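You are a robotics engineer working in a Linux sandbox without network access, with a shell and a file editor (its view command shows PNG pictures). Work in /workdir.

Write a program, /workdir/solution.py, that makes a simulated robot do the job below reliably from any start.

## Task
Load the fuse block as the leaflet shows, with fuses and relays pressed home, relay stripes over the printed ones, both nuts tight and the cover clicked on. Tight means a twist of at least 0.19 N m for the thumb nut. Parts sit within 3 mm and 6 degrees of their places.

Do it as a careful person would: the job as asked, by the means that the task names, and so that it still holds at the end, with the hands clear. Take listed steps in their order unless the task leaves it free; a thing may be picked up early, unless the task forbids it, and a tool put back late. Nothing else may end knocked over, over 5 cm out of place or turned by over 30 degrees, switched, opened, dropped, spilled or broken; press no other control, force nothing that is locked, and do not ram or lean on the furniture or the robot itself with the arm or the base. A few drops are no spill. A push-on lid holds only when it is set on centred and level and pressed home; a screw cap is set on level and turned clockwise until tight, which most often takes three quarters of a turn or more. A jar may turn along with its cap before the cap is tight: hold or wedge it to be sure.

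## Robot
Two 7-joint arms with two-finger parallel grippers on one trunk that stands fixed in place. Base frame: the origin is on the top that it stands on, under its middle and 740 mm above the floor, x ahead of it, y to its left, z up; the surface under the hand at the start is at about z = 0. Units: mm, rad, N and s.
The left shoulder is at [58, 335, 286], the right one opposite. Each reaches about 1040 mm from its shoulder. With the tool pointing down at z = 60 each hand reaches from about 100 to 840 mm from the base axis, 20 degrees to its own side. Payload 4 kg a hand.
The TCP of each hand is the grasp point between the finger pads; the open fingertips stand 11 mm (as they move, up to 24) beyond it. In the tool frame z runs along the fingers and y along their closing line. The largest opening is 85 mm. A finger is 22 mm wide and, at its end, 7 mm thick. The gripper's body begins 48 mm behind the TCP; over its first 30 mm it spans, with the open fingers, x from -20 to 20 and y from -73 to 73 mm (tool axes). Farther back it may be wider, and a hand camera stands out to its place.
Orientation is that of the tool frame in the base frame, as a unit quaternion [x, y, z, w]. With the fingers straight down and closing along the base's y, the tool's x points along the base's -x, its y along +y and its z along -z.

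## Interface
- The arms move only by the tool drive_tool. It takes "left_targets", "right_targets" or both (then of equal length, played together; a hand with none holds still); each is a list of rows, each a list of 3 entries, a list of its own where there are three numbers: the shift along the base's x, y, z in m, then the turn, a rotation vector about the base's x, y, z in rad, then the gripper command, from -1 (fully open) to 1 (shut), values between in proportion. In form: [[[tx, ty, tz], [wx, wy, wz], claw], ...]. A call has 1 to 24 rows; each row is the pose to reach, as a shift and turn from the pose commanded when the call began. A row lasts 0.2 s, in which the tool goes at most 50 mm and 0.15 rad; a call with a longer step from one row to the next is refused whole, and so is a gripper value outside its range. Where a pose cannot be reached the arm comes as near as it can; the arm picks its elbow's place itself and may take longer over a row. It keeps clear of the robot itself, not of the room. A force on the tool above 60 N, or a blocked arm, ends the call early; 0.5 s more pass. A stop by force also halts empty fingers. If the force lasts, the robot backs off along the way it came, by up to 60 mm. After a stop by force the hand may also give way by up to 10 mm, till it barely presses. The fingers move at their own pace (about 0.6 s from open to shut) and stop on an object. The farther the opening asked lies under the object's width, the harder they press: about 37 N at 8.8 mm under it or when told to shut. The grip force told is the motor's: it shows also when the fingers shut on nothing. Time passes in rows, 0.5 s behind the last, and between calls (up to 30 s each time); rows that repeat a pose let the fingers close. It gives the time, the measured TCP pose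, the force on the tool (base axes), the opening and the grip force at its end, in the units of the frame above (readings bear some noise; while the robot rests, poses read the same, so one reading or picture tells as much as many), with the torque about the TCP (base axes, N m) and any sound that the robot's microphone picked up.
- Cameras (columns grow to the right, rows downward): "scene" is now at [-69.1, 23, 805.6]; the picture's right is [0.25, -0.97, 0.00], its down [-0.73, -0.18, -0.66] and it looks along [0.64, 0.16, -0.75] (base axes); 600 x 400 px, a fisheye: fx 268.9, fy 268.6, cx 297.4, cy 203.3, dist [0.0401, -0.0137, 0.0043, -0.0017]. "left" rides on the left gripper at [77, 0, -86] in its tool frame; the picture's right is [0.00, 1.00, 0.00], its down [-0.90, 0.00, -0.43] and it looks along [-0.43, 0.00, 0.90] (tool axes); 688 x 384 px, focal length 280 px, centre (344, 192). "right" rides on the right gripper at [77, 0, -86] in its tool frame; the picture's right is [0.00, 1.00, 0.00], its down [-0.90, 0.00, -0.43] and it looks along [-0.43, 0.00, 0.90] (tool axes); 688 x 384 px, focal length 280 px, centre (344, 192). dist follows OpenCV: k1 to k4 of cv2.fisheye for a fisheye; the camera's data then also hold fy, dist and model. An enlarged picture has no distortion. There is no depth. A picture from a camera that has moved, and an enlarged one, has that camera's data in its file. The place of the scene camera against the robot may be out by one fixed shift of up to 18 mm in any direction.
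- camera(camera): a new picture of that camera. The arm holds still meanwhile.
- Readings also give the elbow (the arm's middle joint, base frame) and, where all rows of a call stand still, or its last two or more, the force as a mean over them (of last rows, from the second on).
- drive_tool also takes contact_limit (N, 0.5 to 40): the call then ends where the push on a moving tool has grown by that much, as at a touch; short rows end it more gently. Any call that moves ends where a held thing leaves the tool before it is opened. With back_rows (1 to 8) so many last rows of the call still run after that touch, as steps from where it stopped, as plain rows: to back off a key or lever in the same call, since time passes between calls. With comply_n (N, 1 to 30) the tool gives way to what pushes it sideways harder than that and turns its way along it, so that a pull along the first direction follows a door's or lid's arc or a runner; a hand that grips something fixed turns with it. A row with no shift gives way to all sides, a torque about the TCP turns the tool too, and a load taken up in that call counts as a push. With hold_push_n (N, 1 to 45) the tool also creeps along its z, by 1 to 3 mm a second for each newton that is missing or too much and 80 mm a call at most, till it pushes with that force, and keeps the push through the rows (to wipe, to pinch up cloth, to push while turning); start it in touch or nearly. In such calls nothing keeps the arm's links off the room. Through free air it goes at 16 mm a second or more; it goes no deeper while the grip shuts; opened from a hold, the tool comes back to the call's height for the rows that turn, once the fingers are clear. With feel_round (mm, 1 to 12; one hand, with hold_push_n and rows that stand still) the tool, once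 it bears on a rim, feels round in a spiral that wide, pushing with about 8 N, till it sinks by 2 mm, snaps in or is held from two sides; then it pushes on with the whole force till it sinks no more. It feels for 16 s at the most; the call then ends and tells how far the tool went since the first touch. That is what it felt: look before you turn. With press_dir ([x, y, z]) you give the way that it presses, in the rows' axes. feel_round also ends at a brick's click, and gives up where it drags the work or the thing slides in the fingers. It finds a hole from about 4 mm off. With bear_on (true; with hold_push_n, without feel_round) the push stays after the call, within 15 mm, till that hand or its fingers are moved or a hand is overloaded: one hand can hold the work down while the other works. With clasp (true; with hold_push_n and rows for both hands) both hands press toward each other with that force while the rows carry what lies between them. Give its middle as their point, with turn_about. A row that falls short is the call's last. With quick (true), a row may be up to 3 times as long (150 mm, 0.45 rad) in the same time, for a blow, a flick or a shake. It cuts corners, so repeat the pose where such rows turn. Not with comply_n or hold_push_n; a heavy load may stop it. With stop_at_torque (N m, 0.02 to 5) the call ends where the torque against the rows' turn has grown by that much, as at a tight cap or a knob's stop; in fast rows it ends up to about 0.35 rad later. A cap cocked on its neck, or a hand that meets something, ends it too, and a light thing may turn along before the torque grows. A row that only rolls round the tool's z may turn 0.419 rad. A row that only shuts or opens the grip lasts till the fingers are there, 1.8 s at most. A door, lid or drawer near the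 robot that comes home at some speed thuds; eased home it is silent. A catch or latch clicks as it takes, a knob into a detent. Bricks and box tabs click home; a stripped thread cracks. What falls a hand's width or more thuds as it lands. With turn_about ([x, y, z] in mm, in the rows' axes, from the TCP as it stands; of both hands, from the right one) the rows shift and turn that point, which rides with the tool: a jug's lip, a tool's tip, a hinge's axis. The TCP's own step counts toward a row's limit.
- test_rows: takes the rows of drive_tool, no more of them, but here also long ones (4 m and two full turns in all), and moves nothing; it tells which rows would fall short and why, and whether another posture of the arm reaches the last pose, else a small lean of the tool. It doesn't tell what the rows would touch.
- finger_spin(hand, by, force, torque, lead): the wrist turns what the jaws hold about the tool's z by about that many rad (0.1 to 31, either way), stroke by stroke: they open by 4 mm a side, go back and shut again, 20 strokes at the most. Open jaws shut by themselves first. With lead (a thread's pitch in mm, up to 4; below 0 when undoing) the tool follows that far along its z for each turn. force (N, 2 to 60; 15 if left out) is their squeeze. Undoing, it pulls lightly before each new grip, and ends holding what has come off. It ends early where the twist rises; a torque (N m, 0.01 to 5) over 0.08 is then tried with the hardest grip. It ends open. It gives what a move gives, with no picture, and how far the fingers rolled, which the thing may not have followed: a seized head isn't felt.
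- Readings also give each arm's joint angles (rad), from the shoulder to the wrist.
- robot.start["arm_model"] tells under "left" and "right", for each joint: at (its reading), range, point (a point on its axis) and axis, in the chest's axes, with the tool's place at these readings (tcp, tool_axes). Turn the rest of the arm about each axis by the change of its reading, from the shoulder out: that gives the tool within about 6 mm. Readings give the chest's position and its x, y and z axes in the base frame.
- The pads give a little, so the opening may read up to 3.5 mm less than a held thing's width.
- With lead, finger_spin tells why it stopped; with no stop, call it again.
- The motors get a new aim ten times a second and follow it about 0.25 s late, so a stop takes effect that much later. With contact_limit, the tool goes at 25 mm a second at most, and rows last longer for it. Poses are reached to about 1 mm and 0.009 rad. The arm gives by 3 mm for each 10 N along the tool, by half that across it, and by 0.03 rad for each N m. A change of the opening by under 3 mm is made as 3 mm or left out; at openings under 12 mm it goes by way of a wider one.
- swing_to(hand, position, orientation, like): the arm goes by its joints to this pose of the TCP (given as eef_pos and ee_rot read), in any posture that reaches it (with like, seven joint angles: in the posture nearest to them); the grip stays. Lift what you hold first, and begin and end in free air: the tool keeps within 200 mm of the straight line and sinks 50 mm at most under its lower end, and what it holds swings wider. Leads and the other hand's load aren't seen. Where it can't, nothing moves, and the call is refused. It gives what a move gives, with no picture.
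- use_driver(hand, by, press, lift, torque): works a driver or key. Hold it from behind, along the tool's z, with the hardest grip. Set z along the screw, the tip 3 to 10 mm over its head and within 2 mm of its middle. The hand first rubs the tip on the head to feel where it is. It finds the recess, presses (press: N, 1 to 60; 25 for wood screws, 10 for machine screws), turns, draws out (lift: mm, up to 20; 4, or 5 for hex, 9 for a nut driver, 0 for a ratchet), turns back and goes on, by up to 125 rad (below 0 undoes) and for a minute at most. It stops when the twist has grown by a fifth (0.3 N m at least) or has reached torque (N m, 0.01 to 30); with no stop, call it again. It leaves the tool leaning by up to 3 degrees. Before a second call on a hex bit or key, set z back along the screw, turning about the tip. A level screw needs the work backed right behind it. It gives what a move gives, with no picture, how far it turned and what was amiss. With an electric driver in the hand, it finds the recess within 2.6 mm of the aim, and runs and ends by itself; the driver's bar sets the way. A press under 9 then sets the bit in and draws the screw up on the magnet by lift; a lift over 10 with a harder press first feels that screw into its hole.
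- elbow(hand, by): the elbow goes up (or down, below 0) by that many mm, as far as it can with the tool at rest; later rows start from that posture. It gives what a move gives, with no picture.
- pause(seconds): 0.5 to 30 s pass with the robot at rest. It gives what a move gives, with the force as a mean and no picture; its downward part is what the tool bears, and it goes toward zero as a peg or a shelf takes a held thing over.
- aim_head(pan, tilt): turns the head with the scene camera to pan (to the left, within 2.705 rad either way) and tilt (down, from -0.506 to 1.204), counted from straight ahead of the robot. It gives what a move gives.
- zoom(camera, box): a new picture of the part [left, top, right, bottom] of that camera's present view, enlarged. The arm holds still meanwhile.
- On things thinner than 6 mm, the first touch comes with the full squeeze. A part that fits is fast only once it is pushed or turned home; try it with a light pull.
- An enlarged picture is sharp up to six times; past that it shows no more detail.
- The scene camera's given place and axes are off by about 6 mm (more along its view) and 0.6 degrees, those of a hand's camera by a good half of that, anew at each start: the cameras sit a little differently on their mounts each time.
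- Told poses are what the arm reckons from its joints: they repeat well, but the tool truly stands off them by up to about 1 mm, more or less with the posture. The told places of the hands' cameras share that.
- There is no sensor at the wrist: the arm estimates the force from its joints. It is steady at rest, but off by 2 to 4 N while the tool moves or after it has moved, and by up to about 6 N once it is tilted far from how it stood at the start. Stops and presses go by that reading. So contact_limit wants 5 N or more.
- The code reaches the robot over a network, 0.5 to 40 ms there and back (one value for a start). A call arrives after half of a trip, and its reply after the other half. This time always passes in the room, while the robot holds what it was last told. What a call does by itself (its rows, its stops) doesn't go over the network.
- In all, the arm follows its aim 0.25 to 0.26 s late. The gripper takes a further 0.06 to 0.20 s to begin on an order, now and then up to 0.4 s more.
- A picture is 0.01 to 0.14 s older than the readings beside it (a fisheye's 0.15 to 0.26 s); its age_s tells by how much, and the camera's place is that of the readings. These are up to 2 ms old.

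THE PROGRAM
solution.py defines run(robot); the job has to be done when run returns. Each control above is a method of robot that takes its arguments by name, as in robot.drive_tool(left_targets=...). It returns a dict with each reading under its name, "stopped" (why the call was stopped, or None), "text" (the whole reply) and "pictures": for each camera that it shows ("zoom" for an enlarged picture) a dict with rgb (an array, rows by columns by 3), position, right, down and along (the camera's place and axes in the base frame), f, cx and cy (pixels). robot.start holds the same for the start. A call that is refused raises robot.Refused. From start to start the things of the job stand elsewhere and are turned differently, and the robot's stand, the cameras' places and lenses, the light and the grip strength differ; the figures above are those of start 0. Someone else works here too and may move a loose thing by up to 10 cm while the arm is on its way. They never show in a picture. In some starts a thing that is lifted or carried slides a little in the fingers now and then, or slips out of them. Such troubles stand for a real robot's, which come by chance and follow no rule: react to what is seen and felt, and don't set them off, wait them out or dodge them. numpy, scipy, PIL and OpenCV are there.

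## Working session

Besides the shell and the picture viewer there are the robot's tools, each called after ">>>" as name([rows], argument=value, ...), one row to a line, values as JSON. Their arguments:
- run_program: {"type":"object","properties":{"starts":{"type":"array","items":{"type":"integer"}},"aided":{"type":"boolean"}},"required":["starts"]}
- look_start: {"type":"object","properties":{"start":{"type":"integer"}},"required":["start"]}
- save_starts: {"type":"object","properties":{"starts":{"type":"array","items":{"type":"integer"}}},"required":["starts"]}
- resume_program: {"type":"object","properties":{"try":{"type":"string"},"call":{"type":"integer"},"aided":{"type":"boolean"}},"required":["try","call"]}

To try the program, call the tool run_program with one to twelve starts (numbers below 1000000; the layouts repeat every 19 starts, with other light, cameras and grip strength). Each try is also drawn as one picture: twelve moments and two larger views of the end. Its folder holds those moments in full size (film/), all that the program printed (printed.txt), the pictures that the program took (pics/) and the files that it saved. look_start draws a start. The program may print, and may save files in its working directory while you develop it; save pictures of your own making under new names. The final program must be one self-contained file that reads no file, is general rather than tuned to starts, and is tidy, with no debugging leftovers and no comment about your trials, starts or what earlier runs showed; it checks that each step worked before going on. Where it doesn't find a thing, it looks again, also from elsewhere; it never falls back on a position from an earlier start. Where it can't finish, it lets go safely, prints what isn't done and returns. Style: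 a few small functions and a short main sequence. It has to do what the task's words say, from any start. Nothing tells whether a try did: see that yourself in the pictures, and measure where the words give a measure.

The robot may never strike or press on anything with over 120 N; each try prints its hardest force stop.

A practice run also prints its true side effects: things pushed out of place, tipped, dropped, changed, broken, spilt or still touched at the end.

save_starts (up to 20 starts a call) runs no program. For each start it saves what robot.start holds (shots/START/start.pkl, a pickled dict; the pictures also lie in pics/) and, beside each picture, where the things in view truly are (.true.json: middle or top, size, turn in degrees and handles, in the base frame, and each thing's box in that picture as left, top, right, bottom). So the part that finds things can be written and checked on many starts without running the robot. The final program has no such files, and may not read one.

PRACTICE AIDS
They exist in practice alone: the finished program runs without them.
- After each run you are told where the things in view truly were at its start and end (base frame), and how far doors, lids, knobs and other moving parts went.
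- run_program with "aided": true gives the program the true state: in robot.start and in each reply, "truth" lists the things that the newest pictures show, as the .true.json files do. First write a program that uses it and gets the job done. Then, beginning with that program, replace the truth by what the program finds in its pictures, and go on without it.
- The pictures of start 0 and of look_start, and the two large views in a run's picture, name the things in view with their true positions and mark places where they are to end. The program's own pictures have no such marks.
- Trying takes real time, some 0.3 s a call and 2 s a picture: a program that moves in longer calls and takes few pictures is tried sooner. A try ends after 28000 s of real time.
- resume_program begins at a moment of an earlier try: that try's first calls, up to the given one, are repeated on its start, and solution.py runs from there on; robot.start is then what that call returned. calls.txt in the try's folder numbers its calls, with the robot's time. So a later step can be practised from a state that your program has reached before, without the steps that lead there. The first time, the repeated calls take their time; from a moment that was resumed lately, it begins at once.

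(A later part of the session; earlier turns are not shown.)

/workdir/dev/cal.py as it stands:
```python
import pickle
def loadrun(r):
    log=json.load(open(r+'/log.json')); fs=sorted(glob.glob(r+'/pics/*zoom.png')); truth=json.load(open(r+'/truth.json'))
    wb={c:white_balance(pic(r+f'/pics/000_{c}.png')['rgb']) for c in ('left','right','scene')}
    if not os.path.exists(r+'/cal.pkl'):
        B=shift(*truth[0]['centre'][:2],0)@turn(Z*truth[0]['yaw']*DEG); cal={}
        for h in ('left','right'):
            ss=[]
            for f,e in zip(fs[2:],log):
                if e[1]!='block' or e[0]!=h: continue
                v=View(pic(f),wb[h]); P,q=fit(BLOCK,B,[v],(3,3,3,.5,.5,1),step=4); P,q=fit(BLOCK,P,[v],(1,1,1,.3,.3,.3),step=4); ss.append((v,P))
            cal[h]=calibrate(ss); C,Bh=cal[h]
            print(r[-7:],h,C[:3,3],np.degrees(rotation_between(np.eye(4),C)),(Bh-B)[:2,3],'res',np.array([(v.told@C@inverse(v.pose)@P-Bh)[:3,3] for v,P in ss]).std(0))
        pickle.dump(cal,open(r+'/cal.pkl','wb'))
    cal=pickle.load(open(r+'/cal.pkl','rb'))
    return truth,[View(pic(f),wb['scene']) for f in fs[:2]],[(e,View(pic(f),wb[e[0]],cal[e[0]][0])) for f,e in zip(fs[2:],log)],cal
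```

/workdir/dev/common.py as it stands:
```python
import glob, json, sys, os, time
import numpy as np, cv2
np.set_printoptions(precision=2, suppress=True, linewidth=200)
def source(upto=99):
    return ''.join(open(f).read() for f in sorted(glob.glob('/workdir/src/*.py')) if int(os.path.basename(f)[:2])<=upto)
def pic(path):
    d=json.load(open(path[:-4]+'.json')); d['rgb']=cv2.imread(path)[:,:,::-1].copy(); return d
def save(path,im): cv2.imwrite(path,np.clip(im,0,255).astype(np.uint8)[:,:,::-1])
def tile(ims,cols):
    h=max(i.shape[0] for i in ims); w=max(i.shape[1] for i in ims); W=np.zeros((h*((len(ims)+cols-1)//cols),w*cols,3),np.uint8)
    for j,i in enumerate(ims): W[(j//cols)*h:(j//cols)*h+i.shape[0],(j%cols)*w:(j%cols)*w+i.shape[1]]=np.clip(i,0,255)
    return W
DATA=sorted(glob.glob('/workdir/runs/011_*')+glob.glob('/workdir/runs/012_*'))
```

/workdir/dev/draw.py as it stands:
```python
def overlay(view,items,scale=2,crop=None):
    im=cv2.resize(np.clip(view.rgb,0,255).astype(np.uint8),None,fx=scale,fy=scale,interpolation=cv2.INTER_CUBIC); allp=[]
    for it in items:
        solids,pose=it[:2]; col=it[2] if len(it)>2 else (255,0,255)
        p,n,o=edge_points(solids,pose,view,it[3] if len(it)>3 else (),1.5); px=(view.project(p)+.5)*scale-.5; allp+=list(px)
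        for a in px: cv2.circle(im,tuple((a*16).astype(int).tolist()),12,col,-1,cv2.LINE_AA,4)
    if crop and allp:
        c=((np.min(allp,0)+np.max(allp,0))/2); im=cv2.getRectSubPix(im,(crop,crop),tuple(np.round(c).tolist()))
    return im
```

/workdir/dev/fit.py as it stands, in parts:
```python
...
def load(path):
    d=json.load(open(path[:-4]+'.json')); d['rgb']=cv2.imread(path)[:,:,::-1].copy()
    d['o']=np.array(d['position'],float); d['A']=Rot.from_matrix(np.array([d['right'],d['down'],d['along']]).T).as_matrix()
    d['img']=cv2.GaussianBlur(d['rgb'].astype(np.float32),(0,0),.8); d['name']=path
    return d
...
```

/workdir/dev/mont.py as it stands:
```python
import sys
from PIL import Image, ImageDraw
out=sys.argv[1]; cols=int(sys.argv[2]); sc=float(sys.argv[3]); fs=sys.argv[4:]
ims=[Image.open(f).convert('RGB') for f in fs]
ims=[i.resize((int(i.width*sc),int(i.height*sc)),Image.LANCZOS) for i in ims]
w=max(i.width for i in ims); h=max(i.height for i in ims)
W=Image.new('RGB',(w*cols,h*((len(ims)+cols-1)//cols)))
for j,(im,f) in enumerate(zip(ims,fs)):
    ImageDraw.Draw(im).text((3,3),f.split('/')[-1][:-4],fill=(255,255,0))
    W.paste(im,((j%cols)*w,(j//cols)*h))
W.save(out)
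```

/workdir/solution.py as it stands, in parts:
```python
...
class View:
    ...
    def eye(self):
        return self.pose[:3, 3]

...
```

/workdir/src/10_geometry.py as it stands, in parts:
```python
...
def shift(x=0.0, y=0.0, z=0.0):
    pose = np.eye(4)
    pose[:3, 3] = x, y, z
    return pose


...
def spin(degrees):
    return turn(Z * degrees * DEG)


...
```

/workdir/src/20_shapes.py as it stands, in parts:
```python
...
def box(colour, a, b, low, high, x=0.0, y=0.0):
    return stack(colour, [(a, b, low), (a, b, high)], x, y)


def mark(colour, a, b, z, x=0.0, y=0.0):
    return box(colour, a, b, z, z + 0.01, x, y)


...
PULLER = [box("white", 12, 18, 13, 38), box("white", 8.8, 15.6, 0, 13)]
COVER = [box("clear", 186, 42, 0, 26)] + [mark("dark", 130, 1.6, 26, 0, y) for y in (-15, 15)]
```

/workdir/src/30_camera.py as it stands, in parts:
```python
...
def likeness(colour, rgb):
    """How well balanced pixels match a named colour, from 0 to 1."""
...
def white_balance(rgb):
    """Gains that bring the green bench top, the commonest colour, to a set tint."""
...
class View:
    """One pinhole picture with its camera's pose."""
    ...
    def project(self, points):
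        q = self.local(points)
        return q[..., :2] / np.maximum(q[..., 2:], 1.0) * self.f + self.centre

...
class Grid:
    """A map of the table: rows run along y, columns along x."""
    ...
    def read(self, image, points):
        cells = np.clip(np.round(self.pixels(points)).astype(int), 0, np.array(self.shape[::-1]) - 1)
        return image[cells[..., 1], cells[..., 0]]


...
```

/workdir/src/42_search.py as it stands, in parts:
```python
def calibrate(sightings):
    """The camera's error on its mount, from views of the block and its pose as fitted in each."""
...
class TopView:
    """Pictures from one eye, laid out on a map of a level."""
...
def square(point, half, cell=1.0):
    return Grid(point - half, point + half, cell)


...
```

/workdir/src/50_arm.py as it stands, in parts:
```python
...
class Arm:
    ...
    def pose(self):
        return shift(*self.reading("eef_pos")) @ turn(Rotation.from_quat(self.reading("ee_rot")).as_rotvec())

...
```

View /workdir/start0/pics/000_scene.png

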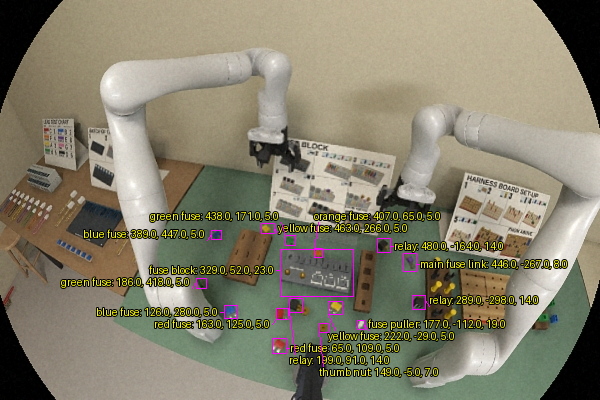

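```bash
cd /workdir; python3 dev/mont.py pics/m.png 2 1 runs/021_start0/pics/012_zoom.png runs/021_start0/pics/019_zoom.png runs/021_start0/pics/026_zoom.png runs/021_start0/pics/031_zoom.png; cat dev/collect.py; cat shots/0/pics/*scene.true.json | head -c 2500
```

```text
import json
def run(robot):
    rd=dict(robot.start); arms=[Arm(robot,n,rd) for n in ('left','right')]
    def go(a,T):
        q=a.kinematics.solve(T)
        if q is None: return False
        a.follow(joint_path(a.joints,q)); a.line(T)
        return True
    def park(a): go(a,frame((300,a.side*560,320),-Z,heading(a.side*-.5)))
    for a in arms: park(a)
    r=robot.aim_head(pan=0,tilt=1.1)
    pic=robot.camera(camera='scene')['pictures']['scene']; T=frame(pic['position'],pic['along'],np.array(pic['right']))
    for y0,y1 in ((-30,600),(-600,30)):
        q=place(inverse(T),[(x,y,0) for x in (-20,300,660) for y in (y0,y1)])
        uv=unit(q[:,:2])*np.arctan2(length(q[:,:2]),q[:,2])[:,None]*pic['f']+(pic['cx'],pic['cy'])
        r=robot.zoom(camera='scene',box=np.append(uv.min(0),uv.max(0)).tolist())
    truth=r['truth']; json.dump(truth,open('truth.json','w'))
    b=truth[0]; c=np.array(b['centre'])*[1,1,0]+[0,0,20]; log=[]
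    def best(a,c,d,az0,sl):
        for k in (0,1,-1,2,-2,3,-3,4,-4,5,-5,6):
            T=viewpoint(c,d,az0+k*.4,sl)
            if a.kinematics.solve(T) is not None: return T
    for a in arms:
        az=np.arctan2(*(c-a.kinematics.foot)[1::-1])
        for da,sl in ((-2,25),(0,25),(2,25),(1,5)):
            T=best(a,c,250,az+da,sl*DEG)
            if T is not None and go(a,T): a.look(c,190); log.append((a.name,'block',c.tolist(),a.pose.tolist()))
        seen=set()
        for t in truth[1:]:
            c2=np.array(t['centre'],float)
            if (c2[1]>0)!=(a.side>0) or (t['name'] in seen and t['name']!='relay' and t['tilt']>80) or length((c2-a.kinematics.foot)[:2])<200: continue
            seen.add(t['name'])
            T=best(a,c2,230,np.arctan2(*(c2-a.kinematics.foot)[1::-1])+2.2,5*DEG)
            if T is not None and go(a,T): a.look(c2,130); log.append((a.name,t['name'],c2.tolist(),a.pose.tolist()))
        if a.side>0:
            c2=np.array([480,b['centre'][1]*.7,25]); T=best(a,c2,260,2.0,10*DEG)
            if T is not None and go(a,T): a.look(c2,220); log.append((a.name,'cover',c2.tolist(),a.pose.tolist()))
        park(a)
    json.dump(log,open('log.json','w'))
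{"time_s": 0.0, "things": [{"name": "fuse block", "centre": [329.0, 52.0, 23.0], "size": [224.0, 112.0, 45.0], "yaw": 91.0, "tilt": 0, "foot_top_z": [0.0, 45.0], "box": [280, 249, 353, 296]}, {"name": "main fuse link", "centre": [446.0, -267.0, 8.0], "size": [68.0, 18.0, 15.0], "yaw": 30.0, "tilt": 0, "foot_top_z": [0.0, 15.0], "box": [403, 253, 416, 271]}, {"name": "fuse puller", "centre": [177.0, -112.0, 19.0], "size": [12.0, 18.0, 38.0], "yaw": 72.0, "tilt": 0, "foot_top_z": [0.0, 38.0], "box": [357, 320, 364, 329]}, {"name": "yellow fuse", "centre": [222.0, -29.0, 5.0], "size": [9.0, 30.0, 35.0], "yaw": 156.0, "tilt": 89, "foot_top_z": [0.0, 9.0], "box": [328, 301, 342, 314]}, {"name": "red fuse", "centre": [65.0, 109.0, 5.0], "size": [9.0, 30.0, 35.0], "yaw": 162.0, "tilt": 89, "foot_top_z": [0.0, 9.0], "box": [272, 338, 286, 353]}, {"name": "green fuse", "centre": [186.0, 418.0, 5.0], "size": [9.0, 30.0, 35.0], "yaw": -39.0, "tilt": 89, "foot_top_z": [0.0, 9.0], "box": [196, 278, 206, 288]}, {"name": "blue fuse", "centre": [389.0, 447.0, 5.0], "size": [9.0, 30.0, 35.0], "yaw": 63.0, "tilt": 89, "foot_top_z": [0.0, 9.0], "box": [211, 230, 221, 239]}, {"name": "yellow fuse", "centre": [463.0, 266.0, 5.0], "size": [9.0, 30.0, 35.0], "yaw": -34.0, "tilt": 89, "foot_top_z": [0.0, 9.0], "box": [261, 223, 274, 233]}, {"name": "orange fuse", "centre": [407.0, 65.0, 5.0], "size": [9.0, 30.0, 35.0], "yaw": 13.0, "tilt": 89, "foot_top_z": [0.0, 9.0], "box": [314, 248, 322, 257]}, {"name": "green fuse", "centre": [438.0, 171.0, 5.0], "size": [9.0, 30.0, 35.0], "yaw": -6.0, "tilt": 89, "foot_top_z": [0.0, 9.0], "box": [285, 235, 295, 245]}, {"name": "red fuse", "centre": [163.0, 125.0, 5.0], "size": [9.0, 30.0, 35.0], "yaw": -83.0, "tilt": 89, "foot_top_z": [0.0, 9.0], "box": [276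, 308, 288, 319]}, {"name": "blue fuse", "centre": [126.0, 280.0, 5.0], "size": [9.0, 30.0, 35.0], "yaw": 42.0, "tilt": 89, "foot_top_z": [0.0, 9.0], "box": [224, 305, 237, 318]}, {"name": "relay", "centre": [289.0, -298.0, 14.0], "size": [28.0, 28.0, 38.0], "yaw": -2.0, "tilt": 90, "foot_top_z": [0.0, 28.0], "box": [412, 295, 425, 309]}, {"name": "relay", "centre": [480.0, -164.0, 14.0], "size": [28.0, 28.0, 38.0], "yaw": -128.0, "tilt": 90, "foot_top_z": [0.0, 28.0], "box": [377, 238, 390, 252]}, {"name": "relay", "centre": [199.0, 91.0, 14.0], "size": [28.0, 28.0, 38.0], "yaw": -101.0, "tilt": 90, "foot_top_z": [0.0, 28.0], "box": [289, 298, 302, 312]}, {"name": "thumb nut", "centre":
```

View /workdir/pics/m.png

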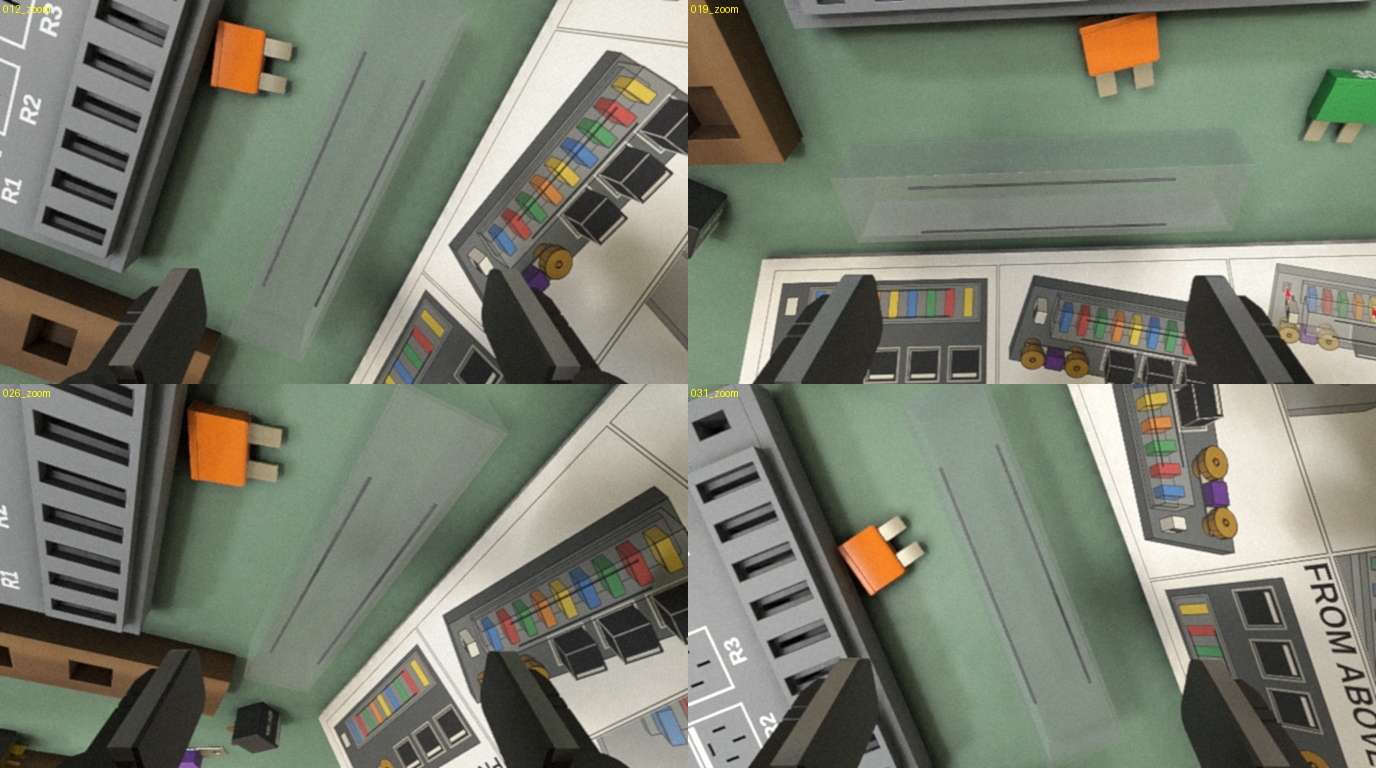

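```bash
cd /workdir/dev; cat > t8.py <<'E'
from common import *
exec(source()); exec(open('draw.py').read())
r='/workdir/runs/021_start0/pics/'; wb=white_balance(pic(r+'000_left.png')['rgb'])
fs=[r+n+'_zoom.png' for n in ('012','019','026','031')]
B=shift(329,52,0)@spin(91); ss=[]
for f in fs:
    v=View(pic(f),wb); P,q=fit(BLOCK,B,[v],(3,3,3,.5,.5,1),step=4); P,q=fit(BLOCK,P,[v],(1,1,1,.3,.3,.3),step=4); print(q,P[:3,3]); ss.append((v,P))
C,Bh=calibrate([ss[i] for i in (0,2,3)]); print(C[:3,3],Bh[:3,3])
vs=[View(pic(f),wb,C) for f in fs]
import pickle; pickle.dump([(v.pose,v.f,v.centre) for v in vs],open('cov.pkl','wb'))
def tri(obs):
    f=lambda p:np.concatenate([vs[i].project(p)-o for i,o in obs.items()])
    s=least_squares(f,[470,25,20.]); return s.x,np.abs(s.fun).max()
for o in ({0:(364,53),1:(487,179),2:(370,94),3:(346,318)},{0:(263,285),1:(221,188),2:(271,268),3:(253,84)},{0:(424,81),1:(479,224),2:(436,121),3:(401,298)},{0:(316,305),1:(233,232),2:(318,279),3:(309,62)}):
    print(tri({k:np.array(v) for k,v in o.items()}))
for o in ({0:(364,53),1:(487,179),2:(370,94),3:(253,84)},{0:(263,285),1:(221,188),2:(271,268),3:(346,318)},{0:(424,81),1:(479,224),2:(436,121),3:(309,62)},{0:(316,305),1:(233,232),2:(318,279),3:(401,298)}):
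    print(tri({k:np.array(v) for k,v in o.items()}))
ims=[]
for v in vs:
    im=cv2.GaussianBlur(v.rgb,(0,0),1.0); s=(im[...,0]+im[...,2]-2*im[...,1])/im[...,1]
    ims.append(np.dstack([128+(s+.22)*700]*3))
save('/workdir/pics/m.png',tile(ims,2))
E
python3 t8.py
```

```text
0.8989547038327527 [328.88  47.22  -3.04]
0.9833333333333333 [331.71  50.99   1.01]
0.7622641509433963 [329.87  47.18  -0.6 ]
0.7805429864253394 [326.74  47.71  -3.04]
[-1.49 -1.13 -4.36] [327.95  51.46   0.  ]
(array([461.51,  56.83,  -3.34]), np.float64(174.51200027130585))
(array([449.17,  10.79,  49.57]), np.float64(166.9139963368617))
(array([496.52,  53.84,  -7.54]), np.float64(172.9799785667799))
(array([473.74,  13.83,  51.94]), np.float64(162.50510738754178))
(array([454.79,  88.06,  30.48]), np.float64(0.7877071113842931))
(array([454.24, -31.16,  30.83]), np.float64(0.8842058416120153))
(array([482.92,  88.13,  30.71]), np.float64(1.5146913400371886))
(array([482.49, -31.56,  30.31]), np.float64(0.7514837210984524))
```

View /workdir/pics/m.png

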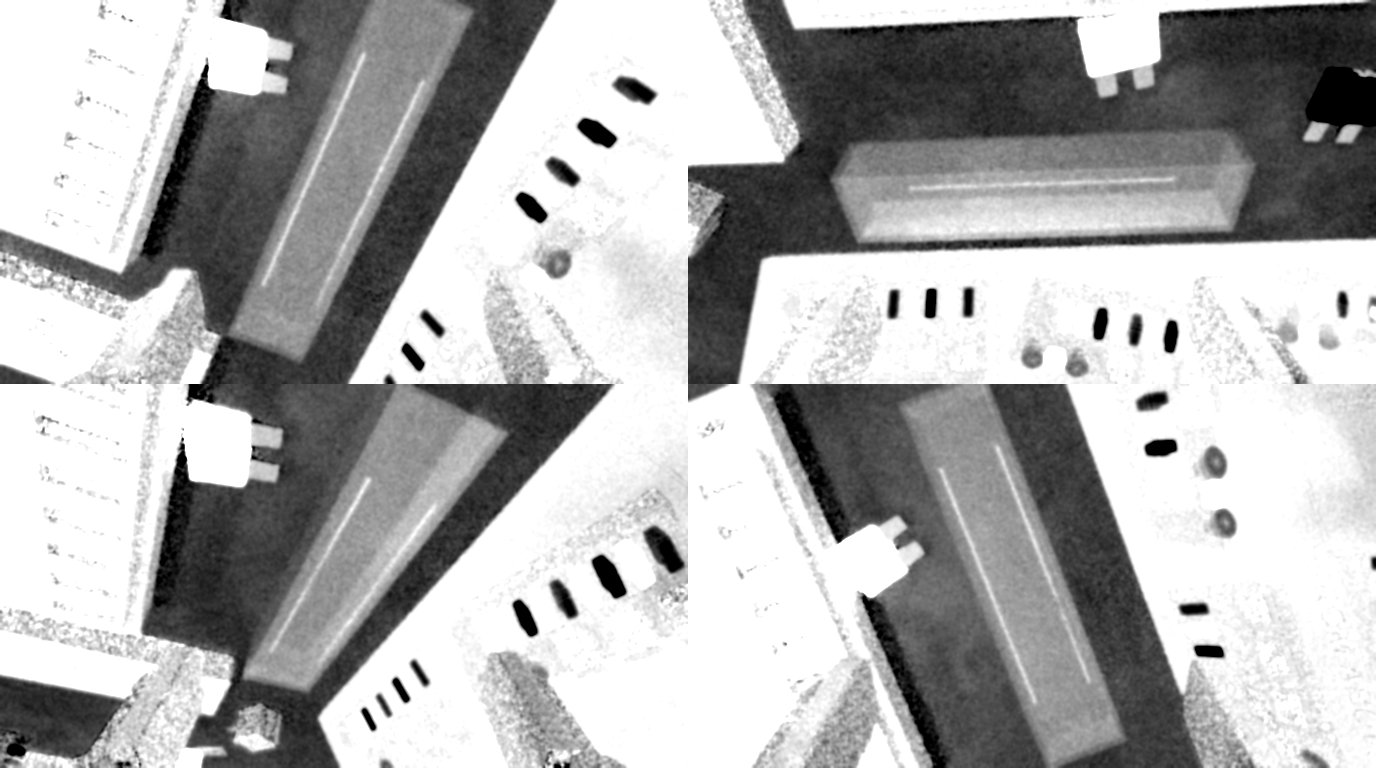

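```bash
cd /workdir/dev; cat >> t8.py <<'E'
def hit(i,px,z):
    v=vs[i]; d=v.pose[:3,:3]@np.append((np.array(px)-v.centre)/v.f,1); return v.eye+d*(z-v.eye[2])/d[2]
for i,px,z in ((1,(145,179),30),(1,(567,162),30),(1,(172,242),30),(1,(544,231),30),(1,(165,144),0),(1,(545,129),0),(0,(229,333),30),(0,(302,362),30),(0,(473,9),30),(2,(510,48),30),(2,(245,294),30),(2,(306,308),30),(3,(211,22),30),(3,(438,357),30)):
    print(i,px,hit(i,px,z))
E
python3 t8.py | tail -14
```

```text
1 (145, 179) [447.97 -64.19  30.  ]
1 (567, 162) [447.67 122.01  30.  ]
1 (172, 242) [488.26 -63.9   30.  ]
1 (544, 231) [490.02 122.31  30.  ]
1 (165, 144) [449.25 -64.76   0.  ]
1 (545, 129) [449.47 123.49   0.  ]
0 (229, 333) [448.15 -64.26  30.  ]
0 (302, 362) [489.14 -65.23  30.  ]
0 (473, 9) [488.75 122.15  30.  ]
2 (510, 48) [489.51 122.7   30.  ]
2 (245, 294) [448.92 -64.85  30.  ]
2 (306, 308) [488.34 -65.6   30.  ]
3 (211, 22) [447.94 120.8   30.  ]
3 (438, 357) [488.25 -66.02  30.  ]
```

```bash
cd /workdir; python3 - <<'E'
import re
s=open('src/20_shapes.py').read()
s=s.replace('COVER = [box("clear", 186, 42, 0, 26)] + [mark("dark", 130, 1.6, 26, 0, y) for y in (-15, 15)]','COVER = [box("clear", 187, 41, 0, 30)] + [mark("dark", 120, 1.6, 30.4, 0, y) for y in (-14, 14)]')
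open('src/20_shapes.py','w').write(s)
E
cd dev; cat > t9.py <<'E'
from common import *
exec(source()); exec(open('draw.py').read()); exec(open('cal.py').read())
ims=[]
for r in DATA[:6]:
    truth,sc,hv,cal=loadrun(r); t0=time.time()
    tv=TopView(sc,Grid((-40,-600),(700,600),1.5),0); print(time.time()-t0)
    im=np.rot90(tv.rgb*tv.seen[...,None])[:,::-1].copy(); cv2.putText(im,r[-7:],(5,20),0,.6,(255,0,0)); ims.append(im)
save('/workdir/pics/m.png',tile(ims,2))
E
python3 t9.py
```

```text
0.34857678413391113
0.14077091217041016
0.14352822303771973
0.14227032661437988
0.1482231616973877
0.13873004913330078
```

View /workdir/pics/m.png

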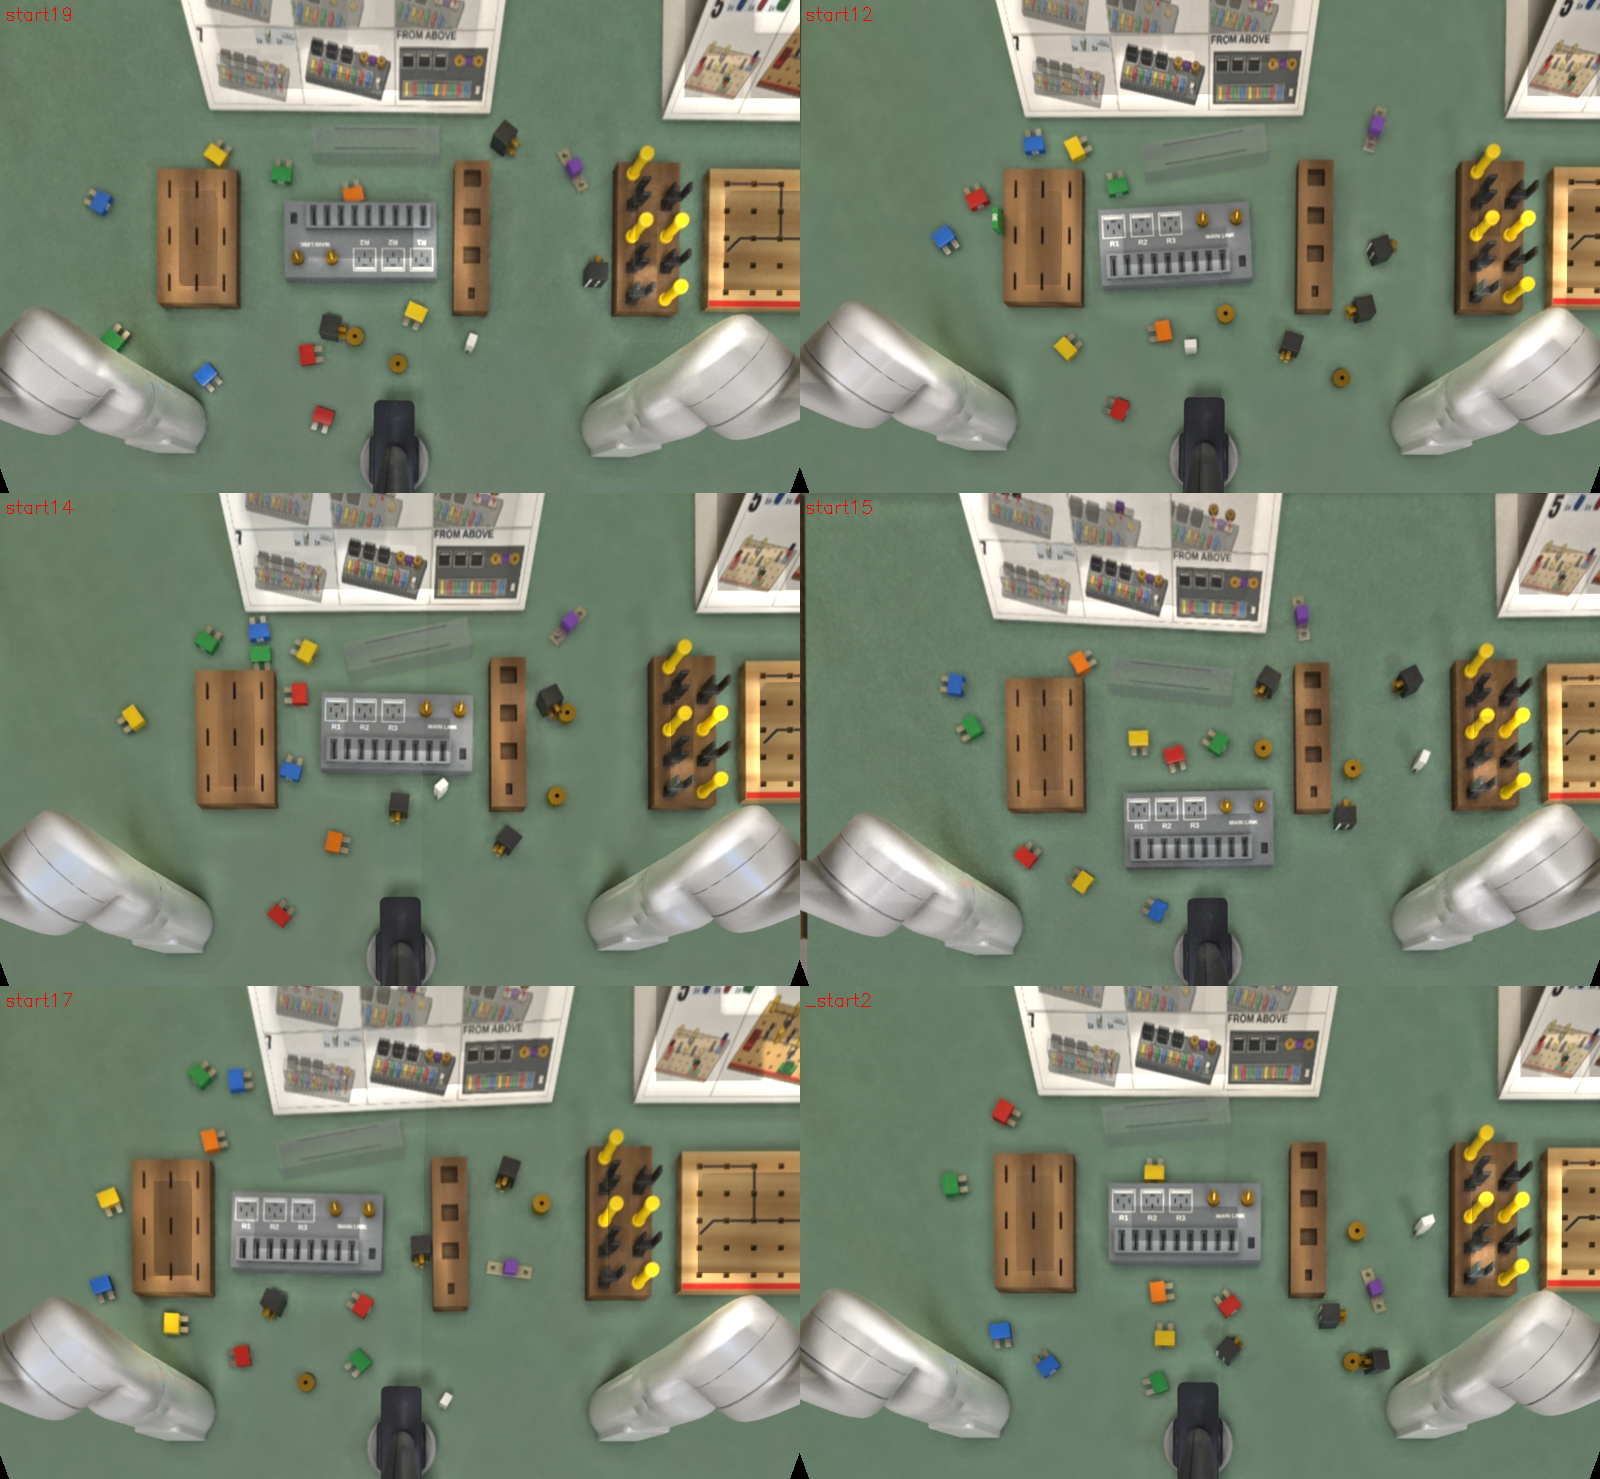

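```bash
cd /workdir; python3 dev/mont.py pics/m.png 2 .8 runs/021_start0/pics/036_left.png runs/021_start0/pics/050_zoom.png runs/021_start0/pics/058_zoom.png runs/021_start0/pics/060_zoom.png runs/021_start0/pics/073_zoom.png runs/021_start0/pics/075_zoom.png; cat runs/021_start0/printed.txt | cut -c1-260 | head -30; python3 - <<'E'
import json,numpy as np
for s in range(19):
    t=json.load(open(f'/workdir/shots/{s}/pics/'+[f for f in __import__('os').listdir(f'/workdir/shots/{s}/pics') if 'scene.true' in f][0]))['things']
    b=t[0]; print(s,b['centre'][:2],b['yaw'],len(t),end=' | ')
E
```

```text
{'name': 'relay', 'centre': [289.0, -298.0, 14.0], 'size': [28.0, 28.0, 38.0], 'yaw': -2.0, 'tilt': 90, 'foot_top_z': [0.0, 28.0]}
gripA right pos [ 296.1 -298.3   46.7] F [ 1.5 -1.8  3.2] M [-0.03 -0.01  0.02] open 28.2 36.9 None 
[-1. -0. -0.] [ 0.17  0.4   0.    2.2  -1.21  0.84 -0.75] [ 0.25  0.48  0.    2.21 -1.36  0.77 -0.64]
B at left pos [378.9  27.2 156.9] F [ 0.9 -0.5  2. ] M [ 0.26  0.22 -0.12] open 41.6 0.1 None 
(np.float64(1.208945498468867), np.float64(0.005007782241571304))
[0. 1. 0.] [ 0.17  0.4   0.    2.21 -1.21  0.84  0.82] [ 0.25  0.48  0.    2.21 -1.36  0.77  0.93]
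B at left pos [380.3  29.4 158.4] F [0.8 5.4 5.7] M [ 0.35  0.15 -0.13] open 41.9 0.7 None 
(np.float64(3.1653815543733446), np.float64(0.005503627708186535))
[1. 0. 0.] [ 0.17  0.4   0.    2.2  -1.21  0.84  2.4 ] [ 0.25  0.48  0.    2.21 -1.36  0.77  2.5 ]
B at left pos [379.1  26.9 157. ] F [0.7 0.1 1.3] M [0.1  0.1  0.01] open 41.6 0.1 None 
(np.float64(0.9555122970473164), np.float64(0.0036384705835654017))
[-0. -1. -0.] [ 0.17  0.4   0.    2.2  -1.21  0.84 -2.32] [ 0.25  0.48  0.    2.21 -1.36  0.77 -2.21]
B at left pos [380.5  28.9 158.2] F [0.6 6.3 6.9] M [ 0.38  0.22 -0.14] open 42.2 1.7 None 
(np.float64(2.6701556593500406), np.float64(0.006469030962167121))
0 [329.0, 52.0] 91.0 16 | 1 [323.0, -55.0] -88.0 16 | 2 [330.0, 20.0] -90.0 16 | 3 [250.0, -9.0] 88.0 16 | 4 [306.0, -58.0] -88.0 16 | 5 [337.0, -53.0] 90.0 16 | 6 [339.0, 10.0] -94.0 16 | 7 [333.0, -46.0] -91.0 16 | 8 [277.0, 38.0] -94.0 16 | 9 [378.0, -208.0] 89.0 16 | 10 [330.0, 120.0] -90.0 16 | 11 [346.0, -49.0] -90.0 16 | 12 [320.0, 46.0] -86.0 16 | 13 [291.0, -4.0] -88.0 16 | 14 [338.0, 3.0] -91.0 16 | 15 [198.0, 11.0] -90.0 16 | 16 [345.0, 6.0] -92.0 16 | 17 [323.0, 141.0] -91.0 16 | 18 [295.0, -49.0] -92.0 16 | 
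```

View /workdir/pics/m.png

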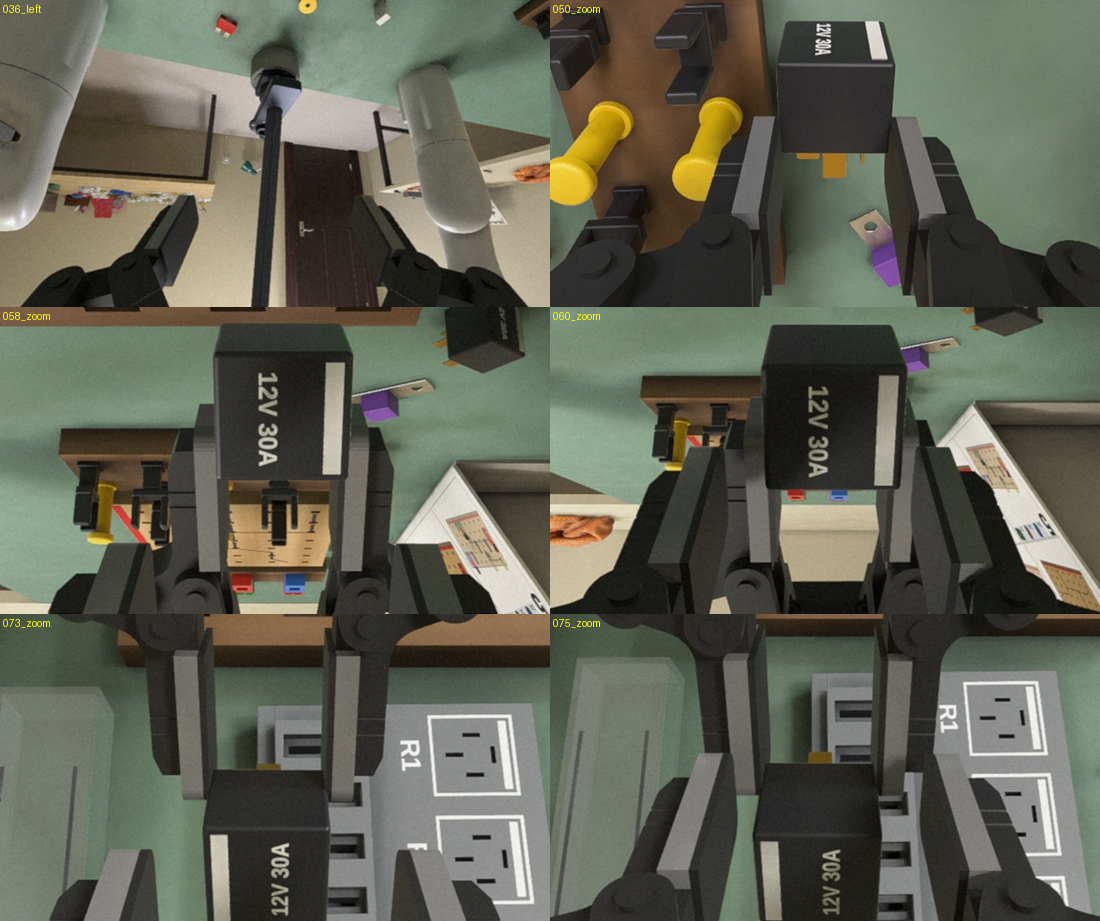

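```bash
cd /workdir/dev; cat > t10.py <<'E'
from common import *
exec(source()); exec(open('draw.py').read()); exec(open('cal.py').read())
ims=[]
def g(rgb): 
    rgb=cv2.GaussianBlur(rgb,(0,0),1); return np.dstack([(2*rgb[...,1]-rgb[...,0]-rgb[...,2])/(rgb[...,1]+1)*500]*3)
for r in DATA[:9]:
    truth,sc,hv,cal=loadrun(r); t0=time.time()
    tv=TopView(sc,Grid((0,-500),(600,500),2.5),0)
    a=np.rot90(g(tv.rgb))[:,::-1].copy()
    e,v=[x for x in hv if x[0][1]=='cover'][0]; c=np.array(e[2])*[1,1,0]
    t2=TopView([v],square(c,150,1.25),15); b=np.rot90(g(t2.rgb))[:,::-1].copy()
    for x,t in ((a,tv),(b,t2)):
        m=likeness('table',t.rgb)>.5; print(np.percentile(g(t.rgb)[...,0][m&t.seen]/500,[2,10,30,50,70,90,98]).round(2),end=' ')
    print()
    ims.append(np.hstack([a,b]))
save('/workdir/pics/m.png',tile(ims,2))
E
python3 t10.py
```

```text
[0.19 0.29 0.31 0.34 0.35 0.37 0.38] [0.18 0.22 0.27 0.31 0.33 0.34 0.4 ] 
[0.19 0.3  0.32 0.34 0.35 0.36 0.37] [0.16 0.2  0.28 0.3  0.31 0.33 0.37] 
[0.19 0.29 0.31 0.34 0.35 0.36 0.37] [0.18 0.2  0.28 0.31 0.32 0.34 0.42] 
[0.2  0.29 0.32 0.33 0.35 0.36 0.37] [0.19 0.22 0.3  0.32 0.32 0.34 0.39] 
[0.19 0.28 0.31 0.33 0.34 0.36 0.37] [0.17 0.2  0.28 0.3  0.32 0.33 0.36] 
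[0.19 0.31 0.33 0.35 0.36 0.37 0.38] [0.16 0.19 0.27 0.3  0.31 0.32 0.41] 
[0.19 0.28 0.3  0.33 0.34 0.36 0.38] [0.2  0.23 0.29 0.31 0.33 0.35 0.36] 
[0.19 0.32 0.34 0.36 0.37 0.38 0.4 ] [0.16 0.2  0.24 0.31 0.32 0.34 0.44] 
[0.2  0.28 0.3  0.32 0.33 0.35 0.37] [0.2  0.25 0.29 0.3  0.31 0.33 0.4 ] 
```

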